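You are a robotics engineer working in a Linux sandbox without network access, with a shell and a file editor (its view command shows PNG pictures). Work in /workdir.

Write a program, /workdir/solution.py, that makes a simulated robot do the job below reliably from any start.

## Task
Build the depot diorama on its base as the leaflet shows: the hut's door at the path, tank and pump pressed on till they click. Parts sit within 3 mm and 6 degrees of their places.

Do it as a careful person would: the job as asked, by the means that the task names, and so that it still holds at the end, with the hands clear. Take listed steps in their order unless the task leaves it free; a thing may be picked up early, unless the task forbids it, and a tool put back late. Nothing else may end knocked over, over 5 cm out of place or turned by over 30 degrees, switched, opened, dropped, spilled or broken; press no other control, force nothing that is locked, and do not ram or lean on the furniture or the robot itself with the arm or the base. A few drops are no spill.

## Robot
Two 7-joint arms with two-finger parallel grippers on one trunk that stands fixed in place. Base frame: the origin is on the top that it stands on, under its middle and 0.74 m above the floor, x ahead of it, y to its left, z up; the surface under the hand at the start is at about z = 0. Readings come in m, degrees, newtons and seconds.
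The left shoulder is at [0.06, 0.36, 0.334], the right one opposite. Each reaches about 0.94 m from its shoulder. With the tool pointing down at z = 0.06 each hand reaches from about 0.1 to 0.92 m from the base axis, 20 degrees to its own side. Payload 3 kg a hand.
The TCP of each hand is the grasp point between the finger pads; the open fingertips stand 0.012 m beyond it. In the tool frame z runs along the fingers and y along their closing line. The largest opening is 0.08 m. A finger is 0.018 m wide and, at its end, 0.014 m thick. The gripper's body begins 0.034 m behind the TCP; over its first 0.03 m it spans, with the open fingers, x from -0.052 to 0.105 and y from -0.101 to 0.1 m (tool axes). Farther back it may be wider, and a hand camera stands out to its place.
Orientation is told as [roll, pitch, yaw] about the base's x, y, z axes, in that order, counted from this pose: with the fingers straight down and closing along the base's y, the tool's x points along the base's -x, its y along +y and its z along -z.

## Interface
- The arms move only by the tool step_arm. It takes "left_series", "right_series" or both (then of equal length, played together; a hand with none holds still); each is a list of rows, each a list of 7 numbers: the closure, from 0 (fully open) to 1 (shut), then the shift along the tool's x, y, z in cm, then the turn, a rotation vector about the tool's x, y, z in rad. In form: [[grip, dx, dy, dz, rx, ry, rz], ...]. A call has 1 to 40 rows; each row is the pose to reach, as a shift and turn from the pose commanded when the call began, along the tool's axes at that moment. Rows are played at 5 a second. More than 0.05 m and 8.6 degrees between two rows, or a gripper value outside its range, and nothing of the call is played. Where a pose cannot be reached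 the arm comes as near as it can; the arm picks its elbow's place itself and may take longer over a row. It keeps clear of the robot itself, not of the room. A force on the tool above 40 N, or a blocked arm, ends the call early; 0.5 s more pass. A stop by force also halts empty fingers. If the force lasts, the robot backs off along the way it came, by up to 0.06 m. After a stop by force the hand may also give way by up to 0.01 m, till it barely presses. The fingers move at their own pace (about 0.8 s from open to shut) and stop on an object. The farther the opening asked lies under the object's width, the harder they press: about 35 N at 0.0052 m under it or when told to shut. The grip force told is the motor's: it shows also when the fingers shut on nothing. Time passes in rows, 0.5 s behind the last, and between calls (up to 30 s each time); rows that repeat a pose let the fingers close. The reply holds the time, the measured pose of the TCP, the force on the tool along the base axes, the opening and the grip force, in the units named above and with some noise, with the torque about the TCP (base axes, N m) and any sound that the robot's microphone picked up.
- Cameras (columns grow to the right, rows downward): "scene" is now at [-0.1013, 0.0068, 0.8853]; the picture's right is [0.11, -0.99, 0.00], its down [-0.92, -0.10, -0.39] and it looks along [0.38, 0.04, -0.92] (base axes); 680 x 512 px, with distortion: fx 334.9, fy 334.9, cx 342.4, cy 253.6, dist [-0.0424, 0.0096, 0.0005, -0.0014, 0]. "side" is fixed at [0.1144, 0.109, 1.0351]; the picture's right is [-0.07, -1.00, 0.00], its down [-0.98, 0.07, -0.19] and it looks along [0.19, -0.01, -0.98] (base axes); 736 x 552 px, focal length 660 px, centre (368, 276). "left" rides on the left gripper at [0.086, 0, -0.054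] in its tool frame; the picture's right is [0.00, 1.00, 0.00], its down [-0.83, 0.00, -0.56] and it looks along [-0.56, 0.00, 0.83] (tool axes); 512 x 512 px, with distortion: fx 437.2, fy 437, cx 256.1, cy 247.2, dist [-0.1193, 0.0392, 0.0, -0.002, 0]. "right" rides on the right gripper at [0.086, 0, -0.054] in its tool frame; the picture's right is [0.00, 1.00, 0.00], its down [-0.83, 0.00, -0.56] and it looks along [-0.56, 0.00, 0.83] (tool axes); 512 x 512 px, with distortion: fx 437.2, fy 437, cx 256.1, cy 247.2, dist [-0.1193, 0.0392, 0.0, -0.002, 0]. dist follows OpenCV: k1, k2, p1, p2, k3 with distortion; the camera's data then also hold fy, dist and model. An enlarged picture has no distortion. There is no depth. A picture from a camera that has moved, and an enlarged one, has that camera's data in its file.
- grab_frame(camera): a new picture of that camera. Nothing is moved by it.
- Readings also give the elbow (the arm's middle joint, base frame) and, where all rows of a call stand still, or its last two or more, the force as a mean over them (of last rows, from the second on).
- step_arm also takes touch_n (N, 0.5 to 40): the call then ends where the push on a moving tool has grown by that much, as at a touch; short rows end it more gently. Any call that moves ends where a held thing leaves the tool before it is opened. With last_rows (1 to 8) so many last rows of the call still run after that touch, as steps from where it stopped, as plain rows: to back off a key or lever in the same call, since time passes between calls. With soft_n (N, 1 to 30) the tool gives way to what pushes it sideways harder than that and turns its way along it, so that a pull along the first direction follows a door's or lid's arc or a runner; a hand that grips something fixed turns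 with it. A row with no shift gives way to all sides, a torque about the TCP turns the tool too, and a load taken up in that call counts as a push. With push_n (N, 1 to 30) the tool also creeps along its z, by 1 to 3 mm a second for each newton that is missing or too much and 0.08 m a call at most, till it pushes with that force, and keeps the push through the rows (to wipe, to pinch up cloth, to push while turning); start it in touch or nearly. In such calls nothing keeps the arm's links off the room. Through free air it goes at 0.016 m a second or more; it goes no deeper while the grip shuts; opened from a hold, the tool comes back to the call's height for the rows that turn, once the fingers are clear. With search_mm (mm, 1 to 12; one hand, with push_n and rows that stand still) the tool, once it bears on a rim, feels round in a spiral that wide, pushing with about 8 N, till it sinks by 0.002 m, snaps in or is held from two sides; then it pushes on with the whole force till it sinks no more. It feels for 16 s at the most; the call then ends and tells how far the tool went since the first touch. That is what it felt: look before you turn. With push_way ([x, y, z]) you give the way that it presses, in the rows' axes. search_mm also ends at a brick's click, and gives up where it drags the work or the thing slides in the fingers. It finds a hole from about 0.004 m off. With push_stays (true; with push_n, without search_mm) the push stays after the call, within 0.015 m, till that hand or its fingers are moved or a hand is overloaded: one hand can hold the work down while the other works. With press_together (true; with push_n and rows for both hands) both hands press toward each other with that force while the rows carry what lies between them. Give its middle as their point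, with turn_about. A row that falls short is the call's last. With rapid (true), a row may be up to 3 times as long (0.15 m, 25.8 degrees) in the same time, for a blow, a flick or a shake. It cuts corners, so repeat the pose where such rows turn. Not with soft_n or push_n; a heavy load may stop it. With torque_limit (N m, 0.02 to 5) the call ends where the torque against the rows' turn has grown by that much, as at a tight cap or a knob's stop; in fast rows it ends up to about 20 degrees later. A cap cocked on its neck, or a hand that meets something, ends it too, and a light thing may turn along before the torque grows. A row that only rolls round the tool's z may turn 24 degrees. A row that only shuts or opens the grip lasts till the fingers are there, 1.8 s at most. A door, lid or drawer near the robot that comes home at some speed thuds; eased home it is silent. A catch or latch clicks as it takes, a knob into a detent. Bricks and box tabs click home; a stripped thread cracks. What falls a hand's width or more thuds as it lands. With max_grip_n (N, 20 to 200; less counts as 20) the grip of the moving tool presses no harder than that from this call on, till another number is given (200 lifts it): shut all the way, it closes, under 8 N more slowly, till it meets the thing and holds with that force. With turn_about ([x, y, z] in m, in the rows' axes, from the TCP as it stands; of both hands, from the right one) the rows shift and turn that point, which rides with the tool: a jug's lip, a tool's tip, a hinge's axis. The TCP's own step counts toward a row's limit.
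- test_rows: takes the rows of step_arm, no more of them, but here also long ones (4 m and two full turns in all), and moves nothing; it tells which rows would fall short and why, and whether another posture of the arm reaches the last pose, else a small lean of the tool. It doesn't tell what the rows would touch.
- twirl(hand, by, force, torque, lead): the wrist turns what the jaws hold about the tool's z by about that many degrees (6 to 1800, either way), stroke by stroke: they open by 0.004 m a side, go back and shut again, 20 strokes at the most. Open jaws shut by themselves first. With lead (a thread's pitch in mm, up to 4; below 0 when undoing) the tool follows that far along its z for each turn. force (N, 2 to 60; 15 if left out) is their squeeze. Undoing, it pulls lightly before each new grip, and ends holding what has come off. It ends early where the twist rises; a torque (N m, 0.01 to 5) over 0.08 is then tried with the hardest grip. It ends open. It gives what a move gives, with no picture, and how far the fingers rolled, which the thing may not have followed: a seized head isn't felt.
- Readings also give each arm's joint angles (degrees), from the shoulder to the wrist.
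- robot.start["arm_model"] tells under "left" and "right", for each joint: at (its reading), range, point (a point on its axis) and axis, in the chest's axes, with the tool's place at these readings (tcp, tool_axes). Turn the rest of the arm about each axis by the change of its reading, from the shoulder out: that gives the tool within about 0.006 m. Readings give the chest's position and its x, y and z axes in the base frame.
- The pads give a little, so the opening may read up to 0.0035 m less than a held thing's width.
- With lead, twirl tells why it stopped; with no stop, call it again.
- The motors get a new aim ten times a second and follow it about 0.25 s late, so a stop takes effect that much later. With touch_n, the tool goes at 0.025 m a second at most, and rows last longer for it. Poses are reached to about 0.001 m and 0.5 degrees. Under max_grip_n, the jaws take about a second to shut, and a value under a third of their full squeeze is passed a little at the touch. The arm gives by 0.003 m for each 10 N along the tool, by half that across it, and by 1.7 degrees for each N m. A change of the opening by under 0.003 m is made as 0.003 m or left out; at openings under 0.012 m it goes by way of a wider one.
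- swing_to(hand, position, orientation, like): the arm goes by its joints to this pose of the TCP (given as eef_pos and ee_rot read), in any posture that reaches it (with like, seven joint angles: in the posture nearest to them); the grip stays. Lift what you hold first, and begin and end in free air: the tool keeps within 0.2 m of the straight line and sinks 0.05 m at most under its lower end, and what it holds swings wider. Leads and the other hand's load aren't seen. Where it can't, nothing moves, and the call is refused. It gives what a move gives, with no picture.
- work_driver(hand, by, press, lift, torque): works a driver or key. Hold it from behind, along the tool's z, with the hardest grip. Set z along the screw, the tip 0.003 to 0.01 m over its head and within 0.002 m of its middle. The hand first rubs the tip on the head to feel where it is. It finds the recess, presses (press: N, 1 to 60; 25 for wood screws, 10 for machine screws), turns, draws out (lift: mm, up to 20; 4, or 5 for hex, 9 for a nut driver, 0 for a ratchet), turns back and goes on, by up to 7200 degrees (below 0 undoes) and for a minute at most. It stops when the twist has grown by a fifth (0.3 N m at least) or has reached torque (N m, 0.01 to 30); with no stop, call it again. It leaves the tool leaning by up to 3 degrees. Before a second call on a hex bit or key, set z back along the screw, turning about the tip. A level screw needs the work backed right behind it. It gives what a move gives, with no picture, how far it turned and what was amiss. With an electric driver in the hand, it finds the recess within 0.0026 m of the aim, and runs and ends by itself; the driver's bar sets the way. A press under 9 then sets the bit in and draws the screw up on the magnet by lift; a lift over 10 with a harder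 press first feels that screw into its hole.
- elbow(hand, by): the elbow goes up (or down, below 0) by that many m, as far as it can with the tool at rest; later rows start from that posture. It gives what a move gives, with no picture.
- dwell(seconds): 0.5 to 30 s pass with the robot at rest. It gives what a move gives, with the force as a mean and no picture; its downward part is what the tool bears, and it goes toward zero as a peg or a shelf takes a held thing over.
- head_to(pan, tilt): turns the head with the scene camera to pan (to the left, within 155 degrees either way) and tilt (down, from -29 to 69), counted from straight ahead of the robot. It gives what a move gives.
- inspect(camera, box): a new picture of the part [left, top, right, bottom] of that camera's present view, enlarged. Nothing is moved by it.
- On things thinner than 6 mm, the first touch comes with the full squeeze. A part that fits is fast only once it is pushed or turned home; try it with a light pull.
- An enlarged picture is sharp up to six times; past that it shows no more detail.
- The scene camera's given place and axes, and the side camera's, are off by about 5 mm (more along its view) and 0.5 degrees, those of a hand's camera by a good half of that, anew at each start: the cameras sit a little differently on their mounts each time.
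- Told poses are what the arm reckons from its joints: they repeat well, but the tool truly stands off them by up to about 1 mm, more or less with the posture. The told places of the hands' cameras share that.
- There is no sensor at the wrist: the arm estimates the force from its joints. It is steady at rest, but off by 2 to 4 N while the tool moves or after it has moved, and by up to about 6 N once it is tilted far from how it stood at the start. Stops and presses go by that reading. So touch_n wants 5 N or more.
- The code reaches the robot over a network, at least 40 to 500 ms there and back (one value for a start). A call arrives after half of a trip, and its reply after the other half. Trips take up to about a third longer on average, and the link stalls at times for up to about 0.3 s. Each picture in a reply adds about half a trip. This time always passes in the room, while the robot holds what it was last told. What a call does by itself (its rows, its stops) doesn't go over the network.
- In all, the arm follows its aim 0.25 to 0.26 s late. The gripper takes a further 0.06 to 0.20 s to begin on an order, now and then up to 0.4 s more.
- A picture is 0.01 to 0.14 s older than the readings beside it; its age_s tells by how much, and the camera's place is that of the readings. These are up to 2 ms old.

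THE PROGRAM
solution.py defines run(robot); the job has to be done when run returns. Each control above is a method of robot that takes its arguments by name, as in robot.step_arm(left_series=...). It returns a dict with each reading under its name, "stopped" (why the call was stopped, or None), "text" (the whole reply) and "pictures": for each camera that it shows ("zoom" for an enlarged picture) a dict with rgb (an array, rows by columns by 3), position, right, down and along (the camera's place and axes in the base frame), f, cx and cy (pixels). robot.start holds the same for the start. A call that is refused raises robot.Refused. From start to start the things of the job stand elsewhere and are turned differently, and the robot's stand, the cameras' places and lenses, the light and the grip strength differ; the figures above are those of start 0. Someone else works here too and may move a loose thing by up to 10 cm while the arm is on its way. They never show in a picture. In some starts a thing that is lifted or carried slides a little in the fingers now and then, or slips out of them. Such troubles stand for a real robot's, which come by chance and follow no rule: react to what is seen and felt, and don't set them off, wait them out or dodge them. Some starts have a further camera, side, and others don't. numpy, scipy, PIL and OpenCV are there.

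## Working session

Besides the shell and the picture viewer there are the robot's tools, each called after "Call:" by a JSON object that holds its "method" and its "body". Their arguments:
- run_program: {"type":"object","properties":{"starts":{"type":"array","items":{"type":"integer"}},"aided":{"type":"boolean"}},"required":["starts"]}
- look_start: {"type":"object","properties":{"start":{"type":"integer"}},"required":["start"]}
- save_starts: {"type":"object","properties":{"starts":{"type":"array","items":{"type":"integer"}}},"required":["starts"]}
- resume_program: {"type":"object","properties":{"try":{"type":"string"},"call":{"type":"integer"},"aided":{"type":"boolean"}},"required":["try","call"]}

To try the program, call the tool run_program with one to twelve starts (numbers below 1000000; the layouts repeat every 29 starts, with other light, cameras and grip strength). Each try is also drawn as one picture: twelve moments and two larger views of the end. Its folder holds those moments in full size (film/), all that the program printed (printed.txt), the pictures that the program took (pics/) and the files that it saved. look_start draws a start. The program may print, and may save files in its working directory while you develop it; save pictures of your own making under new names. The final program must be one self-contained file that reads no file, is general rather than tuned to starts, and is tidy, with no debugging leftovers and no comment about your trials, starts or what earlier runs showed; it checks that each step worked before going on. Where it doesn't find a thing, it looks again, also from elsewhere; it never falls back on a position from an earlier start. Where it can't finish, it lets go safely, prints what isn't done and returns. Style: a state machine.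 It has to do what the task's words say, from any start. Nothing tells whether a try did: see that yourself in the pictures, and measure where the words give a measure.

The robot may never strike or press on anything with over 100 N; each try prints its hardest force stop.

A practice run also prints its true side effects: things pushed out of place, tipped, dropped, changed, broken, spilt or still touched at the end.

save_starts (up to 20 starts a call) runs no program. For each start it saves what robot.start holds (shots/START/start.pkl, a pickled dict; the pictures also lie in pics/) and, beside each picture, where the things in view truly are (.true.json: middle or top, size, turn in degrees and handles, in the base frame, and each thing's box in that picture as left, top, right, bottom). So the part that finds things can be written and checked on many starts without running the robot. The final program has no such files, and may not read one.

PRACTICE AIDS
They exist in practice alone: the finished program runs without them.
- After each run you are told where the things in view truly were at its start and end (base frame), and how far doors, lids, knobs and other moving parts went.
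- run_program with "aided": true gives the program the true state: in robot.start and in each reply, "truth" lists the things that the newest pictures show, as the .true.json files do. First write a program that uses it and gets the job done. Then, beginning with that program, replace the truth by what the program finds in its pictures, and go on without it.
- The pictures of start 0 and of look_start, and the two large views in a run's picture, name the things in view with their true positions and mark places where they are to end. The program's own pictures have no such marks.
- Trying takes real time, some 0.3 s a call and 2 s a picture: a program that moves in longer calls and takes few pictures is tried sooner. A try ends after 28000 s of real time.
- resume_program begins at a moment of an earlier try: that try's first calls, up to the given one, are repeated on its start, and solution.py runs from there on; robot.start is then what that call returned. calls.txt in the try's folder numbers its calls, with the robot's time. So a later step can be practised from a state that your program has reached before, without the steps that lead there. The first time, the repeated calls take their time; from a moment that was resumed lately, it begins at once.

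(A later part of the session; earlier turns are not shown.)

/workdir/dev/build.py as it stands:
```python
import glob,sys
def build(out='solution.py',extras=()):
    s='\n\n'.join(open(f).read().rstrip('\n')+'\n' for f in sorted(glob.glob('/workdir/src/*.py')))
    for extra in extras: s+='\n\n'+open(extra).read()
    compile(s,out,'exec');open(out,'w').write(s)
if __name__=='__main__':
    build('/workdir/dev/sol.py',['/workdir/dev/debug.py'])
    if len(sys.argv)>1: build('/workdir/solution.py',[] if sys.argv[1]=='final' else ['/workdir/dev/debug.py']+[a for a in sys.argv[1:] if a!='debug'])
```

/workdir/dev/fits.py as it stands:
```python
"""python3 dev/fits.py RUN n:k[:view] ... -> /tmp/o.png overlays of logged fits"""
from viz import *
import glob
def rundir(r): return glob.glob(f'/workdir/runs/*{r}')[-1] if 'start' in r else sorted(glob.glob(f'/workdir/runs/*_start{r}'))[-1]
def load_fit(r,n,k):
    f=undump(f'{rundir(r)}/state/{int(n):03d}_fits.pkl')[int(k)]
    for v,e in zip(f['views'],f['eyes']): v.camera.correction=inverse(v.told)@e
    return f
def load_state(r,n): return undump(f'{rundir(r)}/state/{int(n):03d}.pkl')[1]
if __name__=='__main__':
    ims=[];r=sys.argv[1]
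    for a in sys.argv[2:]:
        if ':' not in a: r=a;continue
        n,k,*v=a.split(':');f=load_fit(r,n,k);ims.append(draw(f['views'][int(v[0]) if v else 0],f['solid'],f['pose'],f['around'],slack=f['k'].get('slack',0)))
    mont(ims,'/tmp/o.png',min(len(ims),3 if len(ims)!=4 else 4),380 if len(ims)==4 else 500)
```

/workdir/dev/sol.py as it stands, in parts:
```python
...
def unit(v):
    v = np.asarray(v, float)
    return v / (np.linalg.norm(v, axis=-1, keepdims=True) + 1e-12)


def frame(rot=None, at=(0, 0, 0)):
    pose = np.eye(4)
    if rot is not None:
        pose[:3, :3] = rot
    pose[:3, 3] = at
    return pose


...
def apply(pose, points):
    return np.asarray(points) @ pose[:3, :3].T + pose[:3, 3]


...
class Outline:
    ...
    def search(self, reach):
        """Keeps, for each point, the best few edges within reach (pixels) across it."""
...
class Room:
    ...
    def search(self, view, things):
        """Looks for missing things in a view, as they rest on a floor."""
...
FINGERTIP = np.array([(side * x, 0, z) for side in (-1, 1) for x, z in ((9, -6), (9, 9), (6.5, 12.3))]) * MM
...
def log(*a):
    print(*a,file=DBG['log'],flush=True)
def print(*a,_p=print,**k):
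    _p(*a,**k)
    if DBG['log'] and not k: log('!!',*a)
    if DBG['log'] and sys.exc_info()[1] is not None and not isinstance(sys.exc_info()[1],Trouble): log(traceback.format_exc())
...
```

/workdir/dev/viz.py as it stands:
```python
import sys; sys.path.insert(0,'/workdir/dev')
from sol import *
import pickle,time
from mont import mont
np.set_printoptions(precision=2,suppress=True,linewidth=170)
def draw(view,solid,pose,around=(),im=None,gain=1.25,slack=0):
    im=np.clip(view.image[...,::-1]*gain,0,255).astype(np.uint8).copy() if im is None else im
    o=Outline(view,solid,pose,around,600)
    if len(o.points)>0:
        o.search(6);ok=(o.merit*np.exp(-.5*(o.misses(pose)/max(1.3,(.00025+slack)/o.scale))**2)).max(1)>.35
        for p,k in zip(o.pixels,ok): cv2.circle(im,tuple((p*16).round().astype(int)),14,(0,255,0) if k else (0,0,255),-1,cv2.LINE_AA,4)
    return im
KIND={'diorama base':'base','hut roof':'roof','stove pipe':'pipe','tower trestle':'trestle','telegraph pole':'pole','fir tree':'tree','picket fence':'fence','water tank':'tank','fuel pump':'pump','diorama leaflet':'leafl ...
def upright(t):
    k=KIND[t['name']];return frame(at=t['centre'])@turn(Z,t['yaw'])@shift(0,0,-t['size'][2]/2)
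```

```bash
cd /workdir; cat src/c_vision.py src/f_search.py
```

```text
# ------------------------------------------------------------------ pictures

def tone(rgb):
    """Log brightness and two colour coordinates."""
    r, g, b = np.moveaxis(np.log(np.maximum(rgb, 0) + 8), -1, 0)
    return np.stack([(r + g + b) / 3, r - g, (r + g) / 2 - b], -1)


def unlike(seen, wanted):
    """How far seen tones are from wanted ones, as a sum of squares."""
    strength, hue = np.hypot(wanted[..., 1], wanted[..., 2]), np.arctan2(wanted[..., 1], wanted[..., 2])
    a, b = np.sin(hue), np.cos(hue)
    d = seen - wanted
    return ((d[..., 0] / 0.33) ** 2
            + ((d[..., 1] * a + d[..., 2] * b) / (0.05 + 0.16 * strength)) ** 2
            + ((d[..., 1] * b - d[..., 2] * a) / (0.035 + 0.05 * strength)) ** 2)


class Camera:
    """What has been learnt of a camera: how it sits on its mount, and its colour cast."""

    def __init__(self, name):
        self.name, self.correction, self.gain = name, np.eye(4), np.ones(3)
        self.doubt = np.linalg.inv(leeway(3, 4, 0.25, 0.25) if name in HANDS else leeway(5, 8, 0.5, 0.5))

    def learn(self, view, solid, fit, true_pose, known):
        """Corrects the mount by a fit of a body whose pose is known, with that information matrix."""
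        rot, lever = view.pose[:3, :3], apply(fit.pose, solid.centre) - view.eye
        slopes = np.block([[rot, np.cross(rot.T, lever).T], [np.zeros((3, 3)), rot]])
        noise = 4 * np.linalg.inv(fit.information + leeway(50, 50, 20, 20)) + np.linalg.inv(known)
        trust = self.doubt @ slopes.T @ np.linalg.inv(slopes @ self.doubt @ slopes.T + noise)
        self.correction = self.correction @ from_twist(-trust @ offset_from(fit.pose, true_pose, solid.centre))
        self.doubt = self.doubt - trust @ slopes @ self.doubt


class View:
    """A picture without distortion. Its screens are the parts of the robot that may hide things in it."""

    def __init__(self, picture, camera):
        self.camera, self.screens = camera, []
        self.f, self.middle = picture['f'], np.array([picture['cx'], picture['cy']])
        rgb = np.asarray(picture['rgb'])
        self.size = np.array(rgb.shape[1::-1])
        if picture.get('dist') is not None:
            lens = np.array([[self.f, 0, self.middle[0]], [0, picture.get('fy', self.f), self.middle[1]], [0, 0, 1]])
            ideal = lens.copy()
            ideal[1, 1] = self.f
            rgb = cv2.undistort(rgb, lens, np.asarray(picture['dist'], float), None, ideal)
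        self.rgb = rgb
        axes = np.array([picture['right'], picture['down'], picture['along']]).T
        self.told = frame(Rotation.from_matrix(axes).as_matrix(), picture['position'])
        self.balance(camera.gain)

    def balance(self, gain):
        self.image = cv2.GaussianBlur((self.rgb * gain).astype(np.float32), (0, 0), 0.7)

    @property
    def pose(self):
        return self.told @ self.camera.correction

    @property
    def eye(self):
        return self.pose[:3, 3]

    def project(self, points):
        p = (np.asarray(points) - self.eye) @ self.pose[:3, :3]
        return p[..., :2] / np.maximum(p[..., 2:], 1e-3) * self.f + self.middle

    def rays(self, pixels):
        d = (np.asarray(pixels, float) - self.middle) / self.f
        return unit(np.concatenate([d, np.ones_like(d[..., :1])], -1) @ self.pose[:3, :3].T)

    def on_level(self, pixels, z):
        rays = self.rays(pixels)
        return self.eye + rays * ((z - self.eye[2]) / np.minimum(rays[..., 2:], -1e-3))

    def shows(self, points, border=4):
        pixels = self.project(points)
        return np.all((pixels >= border) & (pixels <= self.size - 1 - border), -1)

    def pixel_size(self, point):
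        return np.linalg.norm(point - self.eye) / self.f

    def sample(self, pixels):
        pixels = pixels.astype(np.float32)
        return cv2.remap(self.image, pixels[..., 0], pixels[..., 1], cv2.INTER_LINEAR,
                         borderMode=cv2.BORDER_REPLICATE)


def trace(bodies, eye, rays):
    """What the rays meet first among (solid, pose) bodies: body, depth, material, normal."""
    depth, body = np.full(len(rays), np.inf), np.full(len(rays), -1)
    material, normal = np.zeros(len(rays), int), np.tile(Z, (len(rays), 1))
    for k, (solid, pose) in enumerate(bodies):
        i, d, m, n = solid.cast(apply(inverse(pose), eye), rays @ pose[:3, :3])
        nearer = d < depth[i]
        i = i[nearer]
        body[i], depth[i], material[i], normal[i] = k, d[nearer], m[nearer], n[nearer] @ pose[:3, :3].T
    return body, depth, material, normal


def shaded(material, normal):
    return tone(ALBEDO[material] * np.interp(normal[:, 2], (-1, 0, 1), (0.4, 0.7, 1))[:, None])


class Outline:
    """Points on the edges that a body should show in a view, and the edges found near them."""

    def __init__(self, view, solid, pose, around, count):
        self.view = view
        eye = apply(inverse(pose), view.eye)
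        facing = np.einsum('ijk,ik->ij', solid.edge_normals, eye - solid.edges[:, 0]) > 0
        sharp = np.einsum('ij,ij->i', solid.edge_normals[:, 0], solid.edge_normals[:, 1]) < 0.75
        edges = solid.edges[(facing[:, 0] != facing[:, 1]) | (facing[:, 0] & sharp)]
        ends = view.project(apply(pose, edges))
        inside = np.clip(ends, 0, view.size)
        run = ends[:, 1] - ends[:, 0]
        step = max(3.0, np.linalg.norm(inside[:, 1] - inside[:, 0], axis=1).sum() / (3 * count))
        length = np.minimum(np.linalg.norm(run, axis=1), 3000)
        marks = np.diff(np.floor(np.r_[0, np.cumsum(length)] / step)).astype(int)
        edge = np.repeat(np.arange(len(edges)), marks)
        share = (np.arange(len(edge)) - np.repeat(np.cumsum(marks) - marks, marks) + 0.5) / marks[edge]
        points = edges[edge, 0] + share[:, None] * (edges[edge, 1] - edges[edge, 0])
        keep = view.shows(apply(pose, points))
        points, across = points[keep], unit(run[edge[keep]]) @ [[0, 1], [-1, 0]]

        bodies = [(solid, pose)] + list(around) + view.screens
        offsets = apply(pose, points) - view.eye
        keep = trace(bodies, view.eye, unit(offsets))[1] > np.linalg.norm(offsets, axis=1) - 0.2 * MM
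        points, across = points[keep], across[keep]
        pixels = view.project(apply(pose, points))
        sides = np.vstack([pixels - 1.6 * across, pixels + 1.6 * across])
        body, _, material, normal = trace(bodies, view.eye, view.rays(sides))
        own, tones = (body == 0).reshape(2, -1), shaded(material, normal).reshape(2, -1, 3)
        contrast = np.linalg.norm((tones[1] - tones[0]) * [1, 2, 2], axis=1)
        keep = own.any(0) & ((contrast > 0.25) | ~own.all(0)) & ~(body > len(around)).reshape(2, -1).any(0)
        self.points, self.across, self.pixels = points[keep], across[keep], pixels[keep]
        self.own, self.tones = own[:, keep], tones[:, keep]
        self.weight = np.clip(contrast[keep] / 0.4, 0.3, 1)
        self.scale = view.pixel_size(apply(pose, solid.centre))

    def search(self, reach):
        """Keeps, for each point, the best few edges within reach (pixels) across it."""
        steps = np.arange(-reach - 4, reach + 5)
        line = self.view.sample(self.pixels[:, None] + steps[:, None] * self.across[:, None])
        rise = (line[:, 2:] - line[:, :-2])[:, 2:-2]
        level = rise.mean(-1, keepdims=True)
        rise = np.sqrt(level[..., 0] ** 2 + 1.5 * ((rise - level) ** 2).sum(-1))
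        before, at, after = rise[:, :-2], rise[:, 1:-1], rise[:, 2:]
        place = steps[4:-4] + np.clip((after - before) / (2 * (2 * at - before - after) + 1e-6), -0.5, 0.5)
        tones = tone(line)
        sides = np.array([tones[:, 2:-6], tones[:, 6:-2]])
        seen = (sides[1] - sides[0]) * [1, 2, 2]
        strength = np.linalg.norm(seen, axis=-1)
        agree = np.einsum('ijk,ik->ij', unit(seen), unit((self.tones[1] - self.tones[0]) * [1, 2, 2]))
        wrong = 0.45 * unlike(sides, self.tones[:, :, None])
        swapped = np.clip(np.minimum(wrong, 12) - 3 * 0.45 * unlike(sides, self.tones[::-1, :, None]), 0, None)
        wrong = np.where(self.own[:, :, None], wrong, np.minimum(wrong, 6) * 0.4 + swapped).sum(0)
        merit = ((at >= before) & (at > after)) * np.clip((strength - 0.05) / 0.15, 0, 1)
        merit = merit * np.clip(0.7 + 0.6 * agree, 0.25, 1) / (1 + (wrong / 9) ** 2)
        best = np.argsort(-merit, axis=1)[:, :4]
        self.merit = np.take_along_axis(merit, best, 1)
        self.found = np.take_along_axis(place, best, 1) + (self.pixels * self.across).sum(1)[:, None]

    def misses(self, pose):
        return self.found - (self.view.project(apply(pose, self.points)) * self.across).sum(1)[:, None]

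    def slopes(self, pose, pivot):
        """How the points move across their edges with a shift, a turn about the pivot, and a swelling."""
        points, rot = apply(pose, self.points), self.view.pose[:3, :3]
        p = (points - self.view.eye) @ rot
        pull = np.c_[self.across, -(self.across * p[:, :2]).sum(1) / p[:, 2]] * (self.view.f / p[:, 2:]) @ rot.T
        return np.c_[pull, np.cross(points - pivot, pull), (1.0 * self.own[0] - self.own[1]) / self.scale]


class Fit:
    """A pose found in pictures. Its information matrix is for shifts, and turns about the body's centre."""

    def __init__(self, pose, quality=0.0, information=None, points=0):
        self.pose, self.quality, self.points = pose, quality, points
        self.information = np.zeros((6, 6)) if information is None else information

    def beats(self, rival, caution=1.0):
        """Whether it is better than another fit by more than chance would make it."""
        return self.quality > rival.quality + caution * (0.03 + 0.9 / np.sqrt(self.points + 1))


def leeway(sideways, up, tilt, spin):
    """The information matrix of a pose known to so many mm and degrees."""
    return np.diag(1 / np.r_[np.array([sideways, sideways, up]) * MM, np.radians([tilt, tilt, spin])] ** 2)


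def offset_from(pose, start, centre):
    return np.r_[apply(pose, centre) - apply(start, centre),
                 cv2.Rodrigues(pose[:3, :3] @ start[:3, :3].T)[0].ravel()]


def nudged(pose, change, centre):
    return shift(*change[:3]) @ about(apply(pose, centre), from_twist(np.r_[0, 0, 0, change[3:]])) @ pose


def fit_pose(solid, start, views, around, reach, prior, anchor=None, count=300, slack=0.0):
    """Moves a body from start till its edges lie on those of the views; its outline may swell a little.

    reach is how far off it may be (m); prior is what is known of its pose beside the views, about
    anchor; slack is how truly the model renders its outline (m).
    """
    pose, anchor, swelling = start, start if anchor is None else anchor, 0.0
    for span in (reach, reach / 3, 0):
        outlines = [o for o in (Outline(v, solid, pose, around, count) for v in views) if len(o.points) > 4]
        if not outlines:
            return Fit(start)
        known = np.pad(prior, (0, 1))
        known[6, 6] = (0.05 * MM + 0.3 * slack + 0.2 * outlines[0].scale) ** -2
        for o in outlines:
            o.search(int(np.clip(max(span, 2 * slack) / o.scale + 3, 4, 90)))
        for width in np.geomspace(0.6, 0.04, 9):
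            information, pull, matched = np.zeros((7, 7)), np.zeros(7), 0.0
            for o in outlines:
                sigma = max(0.7, width * span / o.scale, slack / o.scale)
                slopes = o.slopes(pose, apply(pose, solid.centre))
                miss = o.misses(pose) - swelling * slopes[:, 6:]
                like = o.merit * np.exp(-0.5 * (miss / sigma) ** 2)
                total = like.sum(1)
                weight = o.weight * total / (total + 0.2) / sigma ** 2 * min(1, 60 / len(total))
                information += (slopes.T * weight) @ slopes
                pull += slopes.T @ (weight * (like * miss).sum(1) / (total + 1e-9))
                tight = max(1.3, (0.25 * MM + slack) / o.scale)
                matched += o.weight @ (o.merit * np.exp(-0.5 * (miss / tight) ** 2)).max(1)
            change = np.linalg.solve(information + known, pull - known @ np.r_[offset_from(pose, anchor, solid.centre), swelling])
            pose, swelling = nudged(pose, change[:6], solid.centre), swelling + change[6]
    information -= np.outer(information[6], information[6]) / (information[6, 6] + known[6, 6])
    return Fit(pose, matched / sum(o.weight.sum() for o in outlines), information[:6, :6],
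               sum(len(o.points) for o in outlines))
# ------------------------------------------------ finding things in pictures

FLOORS = [MATERIALS.index(m) for m in ('table', 'board', 'ground', 'grass', 'stone')]
SCREENS = [MATERIALS.index(m) for m in ('robot', 'rubber', 'paper', 'figure')]
STRANGE = 9.0
CELL = 2.5 * MM


class Balls:
    """An arm as a body that hides things."""

    def __init__(self, centres, radii):
        self.centres, self.radii = centres, radii

    def cast(self, origin, rays):
        to = self.centres - origin
        along = rays @ to.T
        hit = ((to * to).sum(1) - along ** 2 < self.radii ** 2) & (along > 0)
        ray = np.flatnonzero(hit.any(1))
        depth = np.where(hit[ray], along[ray], np.inf).min(1)
        return ray, depth, np.full(len(ray), MATERIALS.index('robot')), np.tile(Z, (len(ray), 1))


def lattice(low, high, step):
    return np.stack(np.meshgrid(*(np.arange(a, b, step) for a, b in zip(low, high))), -1)


def best_of(scored, count):
    return sorted(scored, key=lambda entry: -entry[0])[:count]


def colour_gain(view, bodies):
    """The gain that gives the floors in a view their true colours, or None if it shows too little of them."""
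    pixels = lattice((8, 8), view.size - 8, view.size[0] / 28).reshape(-1, 2)
    body, _, material, normal = trace(bodies + view.screens, view.eye, view.rays(pixels))
    floor = (body >= 0) & np.isin(material, FLOORS[:3]) & (normal[:, 2] > 0.9)
    columns, rows = pixels[floor].astype(int).T
    gains = np.log(ALBEDO[material[floor]] / (cv2.blur(view.rgb, (5, 5))[rows, columns] + 0.5))
    level = gains.mean(1, keepdims=True)
    likely = (np.abs(gains - level).max(1) < 0.2) & (np.abs(level[:, 0]) < 1)
    gains, spread = gains[likely], ((gains - level) / 0.04 + level / 0.35)[likely]
    alike = np.linalg.norm(spread[:, None] - spread, axis=-1) < 1
    if len(gains) < 25 or alike.sum(1).max() < 25:
        return None
    return np.exp(np.median(gains[alike[alike.sum(1).argmax()]], axis=0))


def resting_turns(kind):
    """For each way that a thing can rest, the orientations to try; and the degrees between them."""
    if kind == 'leaflet':
        return [[turn(Z, -90 + yaw) for yaw in (0, -10, 10, -20, 20, -30, 30)]], 10
    step = 10 if kind in FIXTURES else 15
    upright = [turn(Z, yaw) for yaw in range(0, 360 // (FOLDS[kind] or 360), step)]
    return [upright] + [[turn(Z, yaw) @ turn(*lie) for yaw in range(0, 360, step)] for lie in LIES.get(kind, ())], step


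def set_on(solid, rotation, place, level):
    """The pose of a body so turned, with its centre over a place and its lowest point on a level."""
    centre = apply(rotation, solid.centre)
    return shift(*(place[:2] - centre[:2]), level - apply(rotation, solid.outer)[:, 2].min()) @ rotation


class Sketch:
    """A view in coarse cells, set against what the known bodies would show there."""

    def __init__(self, view, bodies, cell):
        self.view = view
        across = view.size[0] * view.pixel_size(view.on_level(view.size / 2, 0))
        self.stride = view.size[0] / np.clip(across / cell, 100, 260)
        self.shape = tuple((view.size / self.stride).astype(int)[::-1])
        small = cv2.resize(view.image, None, fx=1 / self.stride, fy=1 / self.stride, interpolation=cv2.INTER_AREA)
        self.tones = tone(small[:self.shape[0], :self.shape[1]]).reshape(-1, 3)
        self.rays = view.rays(self.pixels(lattice((0, 0), self.shape[::-1], 1).reshape(-1, 2)))
        self.depth, self.level = np.full(len(self.rays), np.inf), np.zeros(len(self.rays))
        self.misfit, self.hidden = np.zeros(len(self.rays)), np.ones(len(self.rays), bool)
        self.material, self.likeness = np.full(len(self.rays), -1), {}
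        self.add(bodies + view.screens)

    @property
    def strange(self):
        return ((self.misfit >= STRANGE) & ~self.hidden).reshape(self.shape)

    def pixels(self, cells):
        return (cells + 0.5) * self.stride - 0.5

    def add(self, bodies):
        _, depth, material, normal = trace(bodies, self.view.eye, self.rays)
        new = depth < self.depth
        self.depth[new], self.material[new] = depth[new], material[new]
        self.hidden[new] = np.isin(material[new], SCREENS)
        self.misfit[new] = np.minimum(unlike(self.tones[new], shaded(material[new], normal[new])), STRANGE)
        floor = new & np.isin(material, FLOORS)
        self.level[floor] = self.view.eye[2] + depth[floor] * self.rays[floor, 2]

    def evidence(self, kind):
        """For each material of a thing and each cell, how much better (to 1) or worse (to -1) it would explain that.

        The maps have an empty border, and the last one is for what lies beside the thing.
        """
        maps = np.zeros((len(MATERIALS) + 1, *np.add(self.shape, 2)), np.float32)
        for material in set(LOOKS[kind].materials):
            if material not in self.likeness:
                self.likeness[material] = np.minimum.reduce(
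                    [unlike(self.tones, tone(light * ALBEDO[material])) for light in (0.62, 1)]).clip(0, 1.3 * STRANGE)
            better = (self.misfit - self.likeness[material]) / (self.misfit + self.likeness[material] + 1)
            explained = (self.material == material) & (better > 0)
            maps[material, 1:-1, 1:-1] = np.where(self.hidden | explained, 0, better).reshape(self.shape)
        maps[-1] = -maps.max(0) * (kind not in FIXTURES)
        return maps

    def span(self, length):
        """A length on the table in the view's middle, as an odd number of cells."""
        return int(length / self.view.pixel_size(self.view.on_level(self.view.size / 2, 0)) / self.stride) | 1

    def clutter(self):
        """Cells in strange patches that are larger than any part."""
        def disc(size):
            return cv2.getStructuringElement(cv2.MORPH_ELLIPSE, (self.span(size),) * 2)

        odd = ((self.misfit > STRANGE / 3) & ~self.hidden).reshape(self.shape)
        patches = cv2.morphologyEx(odd.astype(np.uint8), cv2.MORPH_CLOSE, disc(0.02))
        core = cv2.blur(patches.astype(np.float32), (self.span(0.13),) * 2, borderType=cv2.BORDER_REPLICATE) > 0.75
        return (cv2.dilate(core.astype(np.uint8), disc(0.1)) & patches).astype(bool)

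    def stencil(self, solid, pose):
        """Cells spread over a body's picture, their materials, the cells of a rim round it, and each one's area."""
        corners = (self.view.project(apply(pose, solid.outer)) + 0.5) / self.stride - 0.5
        step = np.sqrt(np.prod(np.ptp(corners, axis=0)) / 500)
        near = int(1.2 / step) + 1
        cells = lattice(corners.min(0) - (near + 2) * step, corners.max(0) + (near + 2) * step, step)
        body, _, material, _ = trace([(solid, pose)], self.view.eye, self.view.rays(self.pixels(cells)).reshape(-1, 3))
        away = cv2.distanceTransform((body < 0).reshape(cells.shape[:2]).astype(np.uint8), cv2.DIST_L2, 3)
        return cells[away == 0], material[body == 0], cells[(away > near) & (away <= near + 2)], step ** 2

    def slide(self, solid, pose, maps, reach):
        """The best of the places within reach (m) of a pose: its evidence in m2 and as a share, and the pose."""
        cells, material, rim, area = self.stencil(solid, pose)
        centre = apply(pose, solid.centre)
        moves = np.c_[lattice((-5, -5), (6, 6), 1).reshape(-1, 2) * reach / 5, np.zeros(121)]
        slid = np.r_[cells, rim] + (self.view.project(centre + moves) - self.view.project(centre))[:, None] / self.stride
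        slid = np.clip(slid.round().astype(int) + 1, 0, np.add(self.shape[::-1], 1))
        scores = maps[np.r_[material, np.full(len(rim), -1)], slid[..., 1], slid[..., 0]].sum(1)
        best = scores.argmax()
        return (scores[best] * area * (self.stride * self.view.pixel_size(centre)) ** 2,
                scores[best] / max(len(cells), 1), shift(*moves[best]) @ pose)

    def likely_spots(self, kind, maps, most, least):
        """(pixel, floor's level) of cells that have a thing's colours around them, and little else that is strange."""
        def around(cells, size):
            return cv2.blur(cells.astype(np.float32), (size | 1,) * 2, borderType=cv2.BORDER_CONSTANT)

        solid = LOOKS[kind]
        width, middle = self.span(1.6 * solid.radius), self.view.on_level(self.view.size / 2, 0)
        votes, promise = np.clip(3 * maps[:, 1:-1, 1:-1] - 0.6, 0, 1), np.zeros(self.shape)
        for lie in resting_turns(kind)[0]:
            _, materials, _, area = self.stencil(solid, set_on(solid, lie[0], middle, 0))
            shares = np.sqrt(np.bincount(materials) * area) / width
            promise = np.maximum(promise, sum(np.tanh(around(votes[m], width) / shares[m] ** 2) * shares[m] / shares.sum()
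                                              for m in set(materials)))
        promise *= (1 - around(self.strange & (votes.max(0) == 0), 2 * width)) ** 2
        if kind not in FIXTURES:
            promise *= 1 - 0.75 * around(self.clutter(), width)
        promise = around(promise, width // 2)
        for _ in range(most):
            row, column = np.unravel_index(promise.argmax(), self.shape)
            if promise[row, column] < least:
                return
            cv2.circle(promise, (int(column), int(row)), int(0.8 * width), 0, -1)
            yield self.pixels(np.array([column, row])), self.level.reshape(self.shape)[row, column]

    def candidates(self, kind):
        """Poses in which a thing at rest would explain strange cells; the best first."""
        solid, maps, (turns, step), found = LOOKS[kind], self.evidence(kind), resting_turns(kind), []
        for pixel, level in self.likely_spots(kind, maps, 5, 0.05):
            here = []
            for lie in turns:
                place = self.view.on_level(pixel, apply(set_on(solid, lie[0], Z, level), solid.centre)[2])
                tries = [self.slide(solid, set_on(solid, rotation, place, level), maps, 0.55 * solid.radius)
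                         for rotation in lie]
                for _, share, pose in best_of(tries, 2):
                    turned = [about(apply(pose, solid.centre), turn(Z, step * k / 3)) @ pose for k in (-1, 0, 1)]
                    if share > 0:
                        here += best_of([self.slide(solid, p, maps, 0.1 * solid.radius) for p in turned], 1)
            found += best_of(here, 3)
        return [pose for _, share, pose in best_of(found, 8) if share > 0.1]


class Clue:
    """What a sketch tells of a part that lies near a place in any attitude."""

    def __init__(self, sketch, kind, place):
        self.sketch, self.view, self.solid = sketch, sketch.view, SOLIDS[kind]
        plain = sketch.evidence(kind)[:-1, 1:-1, 1:-1].max(0) < 0.25
        self.away = np.sqrt(cv2.distanceTransform(plain.astype(np.uint8), cv2.DIST_L2, 3)).ravel()
        passing = np.linalg.norm(np.cross(sketch.rays, place - self.view.eye), axis=1)
        self.near = np.flatnonzero((passing < 1.3 * self.solid.radius + 0.02) & ~sketch.hidden)

    def stray(self, points):
        """How far points lie off the cells that have the part's colours. Hidden points count as a little off."""
        sketch = self.sketch
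        cells = np.clip(self.view.project(points) / sketch.stride, 0, np.subtract(sketch.shape[::-1], 1)).astype(int)
        cells = cells[..., 1] * sketch.shape[1] + cells[..., 0]
        behind = np.linalg.norm(points - self.view.eye, axis=-1) > sketch.depth[cells] + 3 * MM
        return np.where(behind | sketch.hidden[cells], 2, self.away[cells])

    def gain(self, pose):
        """How much of the view's misfit the part would take away in a pose."""
        sketch = self.sketch
        _, depth, material, normal = trace([(self.solid, pose)], self.view.eye, sketch.rays[self.near])
        shown = depth < sketch.depth[self.near]
        misfit = unlike(sketch.tones[self.near[shown]], shaded(material[shown], normal[shown]))
        return (sketch.misfit[self.near[shown]] - np.minimum(misfit, STRANGE)).sum()


def free_candidates(solid, clues, place, count=300):
    """Poses near a place that agree with several clues, climbed to from random ones; then other attitudes there."""
    turns = Rotation.from_quat(DICE.normal(size=(count, 4))).as_matrix()
    poses, least = np.array([frame(rot, place) for rot in turns]), np.inf
    for spread in np.geomspace(1, 0.08, 100):
        tries = poses @ [from_twist(step) for step in DICE.normal(0, spread * np.repeat([0.01, 0.5], 3), (count, 6))]
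        points = (solid.sparse - solid.centre) @ tries[:, :3, :3].swapaxes(1, 2) + tries[:, None, :3, 3]
        costs = sum(clue.stray(points).mean(1) for clue in clues)
        poses, least = np.where((costs < least)[:, None, None], tries, poses), np.minimum(costs, least)
    best = sorted(poses, key=lambda pose: -sum(clue.gain(pose @ shift(*-solid.centre)) for clue in clues))[:12]
    return np.array(best + [frame(rot, np.mean(best, 0)[:3, 3]) for rot in turns[:120]]) @ shift(*-solid.centre)
```

```bash
cd /workdir; cat > dev/t_insp.py <<'E'
import glob,re,collections,sys
Q=collections.defaultdict(list)
for f in sorted(sum([glob.glob(f'/workdir/runs/{r}_start*/log.txt') for r in sys.argv[1:]],[])):
    on=False
    for l in open(f):
        m=re.match(r'\[(\d+)\] (\w+)',l)
        if m: on=m[2]=='INSPECT'
        m=re.search(r'seated (.*) q=([\d.]+) n=(\d+)',l)
        if on and m: Q[m[1]].append((float(m[2]),int(m[3]),f.split('start')[1].split('/')[0]))
for k,v in Q.items(): print(k,len(v)//2,[x for x in sorted(v[::2]) if x[1]>0][:6])
E
python3 dev/t_insp.py 026 027; python3 dev/lint.py; awk 'length>120' src/*.py | wc -l
```

```text
window wall 38 [(0.45, 113, '42'), (0.65, 217, '18'), (0.67, 206, '42'), (0.69, 199, '27'), (0.69, 204, '38'), (0.69, 211, '24')]
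end wall 68 [(0.34, 54, '37'), (0.37, 101, '30'), (0.4, 53, '41'), (0.47, 57, '30'), (0.52, 44, '24'), (0.53, 48, '44')]
door wall 32 [(0.01, 17, '24'), (0.44, 89, '32'), (0.52, 80, '38'), (0.55, 52, '31'), (0.56, 69, '41'), (0.58, 38, '37')]
roof 19 [(0.86, 160, '27'), (0.86, 215, '24'), (0.86, 222, '39'), (0.87, 200, '35'), (0.87, 207, '30'), (0.88, 213, '43')]
pipe 20 [(0.51, 29, '18'), (0.57, 27, '24'), (0.59, 25, '36'), (0.59, 25, '40'), (0.59, 42, '18'), (0.63, 29, '33')]
trestle 19 [(0.56, 68, '44'), (0.58, 72, '43'), (0.58, 174, '39'), (0.59, 170, '18'), (0.6, 179, '24'), (0.61, 56, '36')]
tank 19 [(0.66, 169, '43'), (0.69, 175, '44'), (0.72, 147, '39'), (0.72, 164, '34'), (0.74, 167, '27'), (0.75, 109, '32')]
pump 19 [(0.69, 66, '43'), (0.69, 68, '44'), (0.7, 68, '34'), (0.73, 66, '33'), (0.73, 68, '29'), (0.73, 70, '37')]
tree 20 [(0.53, 62, '34'), (0.56, 69, '37'), (0.6, 93, '36'), (0.61, 71, '41'), (0.62, 77, '18'), (0.63, 54, '43')]
pole 19 [(0.7, 146, '33'), (0.7, 159, '36'), (0.71, 166, '29'), (0.71, 193, '31'), (0.71, 223, '32'), (0.74, 78, '35')]
fence 38 [(0.59, 101, '42'), (0.6, 148, '42'), (0.66, 91, '18'), (0.66, 104, '44'), (0.66, 165, '32'), (0.67, 76, '27')]
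unused globals ['_']
unused attrs ['gravity']
long lines 10 of 2982
22
```

```bash
cd /workdir/dev; cat > t_overlap.py <<'E'
from sol import *
import glob,re
rows=[]
for f in sorted(sum([glob.glob(f'/workdir/runs/{r}_start*/log.txt') for r in sys.argv[1:]],[])):
    st=None;g=None;cur=None
    for l in open(f):
        m=re.match(r'\[(\d+)\] (\w+) (.*) call',l)
        if m:
            st,kind=m[2],m[3]
            if st=='GRASP' and g is not None and kind in('pump','pipe','tank','tree','pole'):
                y=g[:3,1]
                if abs(y[2])<.5:
                    v=apply(g,FINGERTIP)@unit(np.cross(Z,y));cur=[kind,round(min(v.max(),-v.min())*1000,1),'ok',f.split('runs/')[1].split('/')[0]+':'+m[1]];rows.append(cur)
            elif st in('PLAN','RELEASE'): cur=None
        m=re.search(r'grip \[(.*)\] rpy\[(.*)\]',l)
        if m and st=='PLAN': g=frame(Rotation.from_euler('xyz',np.fromstring(m[2],sep=' '),degrees=True).as_matrix(),np.fromstring(m[1],sep=' ')/1000)
        if cur and l.startswith('!!') and cur[2]=='ok':
            if 'did not close' in l: cur[2]='NOCLOSE'
            if 'slipped out' in l or 'left the tool' in l or 'not come up' in l: cur[2]='DROP'
            if 'get round' in l: cur[2]='ROUND'
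for k in('pump','pipe','tank','tree','pole'):
    for lo,hi in((-9,1.5),(1.5,2.5),(2.5,4),(4,99)):
        r=[x for x in rows if x[0]==k and lo<=x[1]<hi]
        if r: print(k,lo,hi,dict(collections.Counter(x[2] for x in r)))
E
python3 t_overlap.py 020 024 025 026 027 2>&1 | grep -v Warn
```

```text
pump -9 1.5 {'ok': 6, 'NOCLOSE': 2}
pump 1.5 2.5 {'ok': 6, 'DROP': 2}
pump 4 99 {'ok': 57}
pipe 1.5 2.5 {'NOCLOSE': 1}
pipe 2.5 4 {'ok': 2}
pipe 4 99 {'ok': 57, 'DROP': 2, 'NOCLOSE': 1}
tank 4 99 {'ok': 43, 'DROP': 2}
tree 4 99 {'ok': 39, 'DROP': 1}
pole 4 99 {'ok': 43}
```

```bash
cd /workdir; python3 dev/lg.py 30 60-72 | grep -v 'fitted \(base\|yard\|hut\|leaf\|fence\|tree\|trestle\|tank\|pole\|roof\|pump\)\|swing_to\|follow base' | awk '/fit_held/{c++; if(c>3 && $5<"q=0.60")next} /^\[/{c=0} {print}' | cut -c1-170 | head -70
```

```text
[60] PLAN pipe call=161 t=302 cpu=62
 move seat left cost 4.5 lean 19/67 w16.6 open29 grip [6.81 0. 36.41] rpy[180. -67.5 180.]
[61] REACH pipe call=161 t=302 cpu=63
 162 step_arm l [292.78 -116.28 167.14] F[0.6 -0.4 -1.3] o29.1 rows2 T[0.2 0.11 -0.13] 
 fit#3 fitted pipe q=0.95 n=79 d=[0.45 0. -0.38] [0.16 0.52 -0.04]
 fit#4 fitted pipe q=0.34 n=87 d=[-4.2 1.4 0.48] [-0.5 -0.46 -1.94]
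[62] GRASP pipe call=166 t=310 cpu=64
 167 step_arm l [283.36 -111.89 55.19] F[-0.2 -1. 0.1] o29.1 rows3 T[0.16 -0.12 0.01] 
 168 step_arm {'touch_n': 7} l [295.36 -116.29 14.89] F[-0.4 -1.7 0.4] o29.1 rows9 T[0.23 -0.07 0.21] 
 169 step_arm l [295.26 -116.29 14.89] F[-0.5 -1.7 0.4] o14.6 rows3 T[0.22 -0.08 0.21] 
 170 step_arm {'touch_n': 25} l [295.76 -115.59 49.29] F[-0.5 -0.7 -1.1] o14.6 rows7 T[0.17 -0.05 0.] 
 fit#0 fit_held pipe q=0.93 n=61 d=[0.21 0.47 -0.38] [0.52 0.6 1.43]
[63] CARRY pipe call=171 t=319 cpu=64
 move seat left cost 2.2 lean 19/67 w16.9 open29 grip [6.8 -0.05 37.21] rpy[-175.31 -66.58 175.94]
[64] EYE pipe call=175 t=327 cpu=64
 fit#0 fit_held pipe q=0.36 n=61 d=[-0.03 0. -0.18] [-0.09 -0.07 0.04]
[65] WITNESS pipe call=176 t=327 cpu=64
 181 inspect {'camera': 'right', 'box': [205, 194, 298, 287]} {'5.49 times; it has an f, cx and cy of its own': ''}
 fit#0 side_views fingers q=0.81 n=220 d=[-1.2 0.28 -0.55] [-0.14 -0.07 0.11]
 fit#1 fit_held pipe q=0.39 n=71 d=[0.33 -0.03 0.06] [-0. -0.08 -1.07]
 fit#2 fit_held pipe q=0.40 n=72 d=[0.34 -0.04 0.1] [-0.03 -0.1 -1.12]
 fit#3 fit_held pipe q=0.41 n=71 d=[3.34 -4.65 2.45] [-0.02 -0.09 -0.88]
 witness [-12.11 0.16 10.8]mm [-1.46 -4.28 0.31]deg foot [-13.6 0.5 8.3]
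[66] CARRY pipe call=181 t=332 cpu=68
 move seat left cost 2.6 lean 19/71 w0.0 open29 grip [13.13 0.54 52.33] rpy[-173.52 -70.98 175.55]
[67] EYE pipe call=185 t=343 cpu=68
 fit#0 fit_held pipe q=0.34 n=70 d=[-0.39 0.02 0.1] [0.22 0.26 0.08]
 fit#2 follow roof q=0.86 n=130 d=[0.36 0.19 0.06] [-0.01 0.06 0.2]
[68] AIM pipe call=186 t=343 cpu=69
 187 step_arm {'touch_n': 9} l [300.45 338.81 182.68] F[1.7 -2.7 -2.] o14.6 rows4 T[0.27 -0.03 -0.14] 
 189 inspect {'camera': 'left', 'box': [160, 311, 361, 512]} {'2.39 times; it has an f, cx and cy of its own': ''}
 fit#0 fit_held pipe q=0.45 n=230 d=[0.16 -0.04 -0.05] [-0.13 -0.12 -0.03]
 fit#2 follow roof q=0.91 n=237 d=[-0.62 -0.41 0.09] [-0.05 0.02 -0.14]
 190 step_arm {'touch_n': 9} l [300.12 338.7 176.78] F[2.6 -2.2 -2.1] o14.6 rows3 T[0.25 0.09 -0.09] 
 191 step_arm {'touch_n': 9} l [301.02 339.6 176.68] F[2.3 -2.1 -1.5] o14.6 rows3 T[0.11 -0.02 -0.06] 
 192 step_arm {'touch_n': 9} l [299.92 339.1 176.88] F[1.9 -2.6 -1.2] o14.6 rows3 T[0.15 -0.08 -0.17] 
[69] INSERT pipe call=192 t=350 cpu=69
 193 step_arm {'touch_n': 6} l [300.22 339.2 168.08] F[1.8 -2.6 -0.7] o14.6 rows7 T[0.03 -0.1 -0.16] 
 194 step_arm {'touch_n': 10} l [300.42 338.8 157.88] F[0.7 -2.5 6.5] o14.6 rows4 T[0.2 0.06 -0.07] 
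 195 step_arm {'push_n': 12} l [300.72 338.7 157.78] F[0.4 -2.5 12.6] o14.6 rows5 T[0.25 0.09 -0.07] 
 196 step_arm l [300.62 338.6 157.88] F[1.8 -2.6 -0.8] o14.6 rows1 T[0.25 0.04 -0.05] 
 shortfall -2.7
[70] VERIFY pipe call=196 t=357 cpu=69
 201 inspect {'camera': 'right', 'box': [207, 201, 300, 294]} {'5.49 times; it has an f, cx and cy of its own': ''}
 fit#0 side_views fingers q=0.79 n=248 d=[-0.51 0.59 -1.26] [-0.16 -0.07 0.13]
 fit#1 fit_held pipe q=0.30 n=63 d=[0.04 -0.11 -0.03] [-0.11 -0.07 -0.02]
 fit#2 fit_held pipe q=0.51 n=58 d=[1.63 -2.3 4.22] [-4.66 -3.04 0.21]
 fit#3 fit_held pipe q=0.48 n=59 d=[4.89 -6.97 6.37] [-4.31 -3.02 0.26]
 witness [5.12 -0.07 -1.1]mm [0.01 -6.25 -0.01]deg foot [2.2 -0.1 -6.2]
[71] RELEASE pipe call=201 t=363 cpu=73
 202 step_arm l [300.68 338.63 158.11] F[2.1 -2.5 -1.3] o25.6 rows3 T[0.21 0.03 -0.11] {'heard': 'thud, thud'}
 203 step_arm l [332.78 292.13 178.91] F[1.8 -2.1 -1.9] o25.6 rows8 T[0.24 0.01 -0.13] 
 on seat [4.99 -2.6 1.63]mm [-1.44 -6.25 -29.48]deg [3.4 1.5 6.3] False
[72] CHECK pipe call=203 t=370 cpu=73
 fit#1 follow roof q=0.87 n=218 d=[-0.14 -0.26 0.11] [0.02 0.02 -0.04]
 fit#2 seated pipe q=0.00 n=53 d=[0.03 -0.01 -0.05] [0.01 0.01 0.]
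 fit#3 seated pipe q=0.00 n=54 d=[-0.04 -0.01 0.38] [0. -0.03 0.]
 fit#7 follow roof q=0.91 n=310 d=[0.46 0.12 0.14] [0.01 0.02 -0.04]
 fit#8 seated pipe q=0.00 n=44 d=[-0.02 -0.03 0.01] [0.01 -0.01 0.]
 fit#9 seated pipe q=0.00 n=45 d=[-0. -0.02 -0.45] [0.01 -0. -0.]
!! Could not see that it sits in its place: the pipe does not sit right.
 on seat [-0.01 -0.03 0.01]mm [0.01 -0. -30.]deg [0. 0. 0.] False
```

```bash
cd /workdir/dev; rm -f /tmp/o.png; python3 lg.py 30 65 | grep fit_held | sort -t= -k2 -r | head -4;  python3 lg.py 30 65 | grep -c fit_held; python3 fits.py 30 62:0 65:1:0 65:1:1 70:1:1
```

```text
 fit#23 fit_held pipe q=0.46 n=73 d=[0.56 -0.75 -4.82] [20.32 12.55 -1.57]
 fit#14 fit_held pipe q=0.46 n=64 d=[-2.88 5.26 -2.73] [6.96 3.99 -2.42]
 fit#18 fit_held pipe q=0.44 n=63 d=[2.12 -2.6 3.23] [-10.19 -6.4 -0.72]
 fit#10 fit_held pipe q=0.43 n=66 d=[-0.99 2.17 -3.9] [-3.46 -2.29 -2.37]
69
```

View /tmp/o.png

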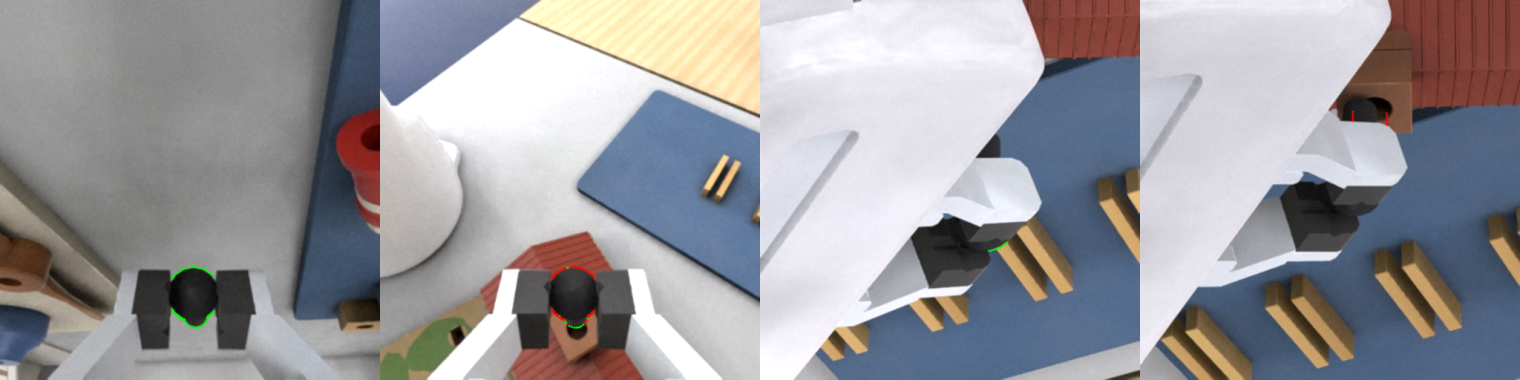

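```bash
cd /workdir/dev; cat > t_wit.py <<'E'
import glob,re,collections,sys
rows=[]
for f in sorted(sum([glob.glob(f'/workdir/runs/{r}_start*/log.txt') for r in sys.argv[1:]],[])):
    st=None;open_=[];w=None
    for l in open(f):
        m=re.match(r'\[(\d+)\] (\w+) (.*) call',l)
        if m:
            st=m[2]
            if st in('WITNESS','VERIFY'): cur=dict(k=m[3],st=st[0],q=0,at=f.split('runs/')[1].split('/')[0].replace('_start','s')+':'+m[1],then='',w=w,side=0);rows.append(cur);open_.append(cur)
            if st in('CHOOSE','LOCATE','PLAN'): open_=[]
        m=re.search(r'fit_held .* q=([\d.]+) n=(\d+)',l)
        if m and st in('WITNESS','VERIFY') and float(m[1])>cur['q']: cur['q'],cur['n']=float(m[1]),int(m[2])
        if 'side_views' in l: cur['side']+=1
        m=re.search(r'move (\w+) .* lean (\S+) w([\d.]+)',l)
        if m and st=='PLAN': w=m[1]+' '+m[2]+' w'+m[3]
        for c in open_:
            if 'search_mm' in l: c['then']+=' S'
            if l.startswith('!!'): c['then']+=' !'+l.split(': ')[-1].strip()[4:30]
for k in sorted({r['k'] for r in rows}):
    q=sorted(r['q'] for r in rows if r['k']==k);print(k,len(q),q[len(q)//10],q[len(q)//2])
for r in sorted(rows,key=lambda r:r['q']):
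    if r['q']<.66 or (r['k']=='pipe' and r['then']): print(r['k'],r['st'],r['q'],r.get('n'),r['side'],r['at'],r['w'],r['then'][:70])
print(collections.Counter(r['w'].split()[0]+r['w'].split()[2][:3] for r in rows if r['k']=='pipe'))
E
python3 t_wit.py 024 025 026 027
```

```text
door wall 6 0.62 0.75
end wall 16 0.55 0.7
fence 19 0.53 0.83
pipe 52 0.58 0.76
pole 76 0.61 0.72
pump 48 0.53 0.68
roof 7 0.67 0.79
tank 36 0.65 0.67
tree 40 0.62 0.72
trestle 18 0.67 0.73
window wall 6 0.52 0.69
pump W 0.2 161 1 027s41:118 shift 20/20 w51.2 
pump W 0.3 127 3 027s41:121 shift 20/20 w51.2 
pole W 0.39 271 0 024s18:439 seat 16/15 w7.0  S !pole does not go in. S !pole does not go in. !base is not where it
pole W 0.4 339 0 024s18:201 seat 15/15 w7.0  S !pole does not go in. !pole is not in its seat. S !pole does not go
tank W 0.44 1118 1 025s24:102 offer 3/67 w45.1 
pipe W 0.46 64 1 027s30:65 seat 19/67 w16.6  !pipe does not sit right.
pole W 0.48 392 0 024s18:294 seat 15/15 w7.0 
pipe W 0.49 129 1 024s18:66 offer 5/30 w10.1 
tree V 0.5 343 1 024s18:193 seat 1/0 w21.8 
pump W 0.51 424 1 024s18:128 seat 68/22 w17.8  S
pole W 0.51 548 1 024s18:305 seat 15/15 w7.0  S !pole does not go in. S !pole does not go in. S !pole does not go i
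pole W 0.51 630 1 024s18:442 seat 16/15 w7.0  S !pole does not go in. S !pole does not go in. !base is not where it
pump W 0.51 386 1 025s24:180 offer 13/65 w20.6 
fence W 0.52 238 1 024s18:282 seat 0/0 w6.1  S
pole W 0.52 608 1 024s18:308 seat 15/15 w7.0  S !pole does not go in. S !pole does not go in. S !pole does not go i
window wall W 0.52 915 1 025s27:77 offer 1/15 w56.0 
fence W 0.53 322 1 024s18:271 seat 0/0 w6.1  S !fence does not go in. S
fence W 0.53 231 2 024s18:274 seat 0/0 w6.1  S !fence does not go in. S
pump W 0.53 353 1 026s40:160 offer 18/38 w20.6 
pipe V 0.53 58 1 027s30:70 seat 19/67 w16.6  !pipe does not sit right.
pipe W 0.53 183 1 027s32:80 seat 45/0 w16.6 
end wall W 0.54 663 1 027s43:21 seat 8/7 w5.4 
tree W 0.55 426 1 024s18:140 seat 1/0 w21.8  !base is not where it was. S !tree does not go in. !base is not where
pump W 0.55 452 1 025s22:127 offer 9/38 w18.1 
end wall W 0.55 736 1 025s25:28 seat 0/0 w5.4  S
pump W 0.55 490 1 025s26:114 offer 0/45 w17.5 
pump W 0.55 492 1 027s36:111 offer 9/38 w18.1 
pump W 0.56 396 1 024s16:110 offer 1/15 w20.6 
pump W 0.56 379 1 027s30:135 offer 22/65 w20.6 
pump W 0.57 509 1 024s17:114 offer 2/45 w17.5 
pump W 0.57 479 1 025s23:117 offer 27/23 w17.9 
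pipe V 0.57 165 1 027s44:71 seat 33/52 w16.6  !pipe is not in its seat.
pump W 0.58 319 1 024s18:125 seat 68/22 w17.8  S
pipe W 0.58 163 1 027s43:77 seat 97/22 w16.6 
pump W 0.59 415 1 024s16:107 offer 1/15 w20.6 
trestle W 0.59 656 1 024s18:89 seat 0/0 w46.0 
pipe V 0.59 84 1 024s19:70 seat 11/75 w16.6  !e is no clear way for the  !e is no clear way for the  !e is no clea
pole V 0.6 676 1 024s18:234 seat 15/15 w7.0  !pole is not in its seat. !pole is not in its seat. S !pole does not 
pipe V 0.6 64 1 025s22:81 seat 7/75 w16.6 
end wall W 0.6 474 1 026s40:29 seat 22/23 w5.4 
pump W 0.6 373 1 027s36:120 seat 68/22 w19.0 
pump W 0.6 545 1 027s41:131 offer 9/38 w18.1 
pump W 0.61 420 1 024s18:118 offer 26/23 w20.6 
tree W 0.61 461 1 024s18:164 seat 1/0 w21.8  S !tree does not go in. S !tree does not go in. S !tree does not go i
tree W 0.61 220 1 024s18:188 seat 1/0 w21.8 
pole W 0.61 551 1 024s18:316 seat 15/15 w7.0  S !pole does not go in. S !pole does not go in. S !pole does not go i
pole W 0.61 379 1 024s18:498 seat 16/15 w7.0 
fence W 0.61 542 1 027s34:168 seat 22/23 w74.0 
tree W 0.62 423 1 024s18:172 seat 1/0 w21.8  S !tree does not go in. S !tree does not go in.
tree W 0.62 434 1 024s18:180 seat 1/0 w21.8  S !tree does not go in.
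end wall W 0.62 563 1 026s24:22 seat 23/22 w5.4 
pump W 0.62 417 1 026s38:110 offer 34/50 w17.9 
door wall W 0.62 314 1 026s40:79 rest 38/38 w56.0 
pole V 0.63 670 1 024s18:243 seat 15/15 w7.0  !pole is not in its seat. S !pole does not go in. !base is not where 
pole V 0.63 675 1 024s18:345 seat 15/15 w7.0  !pole is not in its seat.
pole W 0.63 570 1 024s18:349 seat 15/15 w7.0 
pole W 0.63 607 1 024s18:450 seat 16/15 w7.0  S !pole does not go in. !base is not where it was. S !pole does not g
pipe W 0.63 141 1 024s19:65 seat 11/75 w16.6  !e is no clear way for the  !e is no clear way for the  !e is no clea
tank W 0.63 809 1 025s24:247 seat 2/0 w45.1  S !tank does not go in.
end wall W 0.63 744 1 025s25:42 seat 9/8 w5.4  S
end wall W 0.63 118 0 026s24:19 seat 23/22 w5.4 
window wall W 0.63 749 1 026s33:10 seat 1/0 w5.0 
pump W 0.63 514 1 027s35:123 offer 17/38 w17.6 
pole V 0.64 609 1 024s18:494 seat 16/15 w7.0  !pole is not in its seat.
tank W 0.64 797 1 025s24:404 seat 0/0 w45.1  S !tank does not go in. S !tank does not go in. S !tank does not go i
pump W 0.64 430 1 026s40:163 offer 18/38 w20.6 
pipe W 0.64 136 1 027s43:68 offer 20/30 w10.1 
pipe W 0.65 179 1 024s16:73 seat 7/7 w16.6 
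pole W 0.65 693 1 024s18:406 seat 7/7 w7.0  S !pole does not go in. S !pole does not go in. S !pole does not go i
pole W 0.65 699 1 024s18:414 seat 7/7 w7.0  S !pole does not go in. S !pole does not go in.
pole W 0.65 585 1 024s18:489 seat 16/15 w7.0  S !pole is not in its seat.
window wall W 0.65 744 1 024s21:10 seat 1/0 w5.0 
end wall W 0.65 646 1 025s24:25 seat 19/22 w5.4 
tank W 0.65 832 1 025s24:105 offer 3/67 w45.1 
tank W 0.65 823 1 025s24:114 seat 73/7 w45.1  S !tank does not go in. S !tank does not go in. S !tank does not go i
tank W 0.65 753 1 025s24:239 seat 2/0 w45.1  S !tank does not go in. S !tank does not go in.
tank W 0.65 888 1 025s24:307 seat 1/0 w45.1  S !tank does not go in. S !tank does not go in. S !tank does not go i
tank W 0.65 796 1 025s24:331 seat 1/0 w45.1  S !tank does not go in. S !tank does not go in.
tank W 0.65 910 1 025s24:339 seat 1/0 w45.1  S !tank does not go in.
tank W 0.65 773 1 025s24:396 seat 0/0 w45.1  S !tank does not go in. S !tank does not go in. S !tank does not go i
tank W 0.65 829 1 025s24:436 seat 0/0 w45.1 
pump W 0.65 519 1 027s31:110 seat 39/53 w19.0 
pump W 0.65 492 1 027s44:117 seat 17/8 w19.0 
pipe W 0.76 114 1 027s44:66 seat 33/52 w16.6  S !pipe is not in its seat.
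pipe W 0.89 255 1 027s44:63 seat 33/52 w16.6  S !pipe is not in its seat.
Counter({'seatw16': 45, 'offerw10': 6, 'restw41': 1})
```

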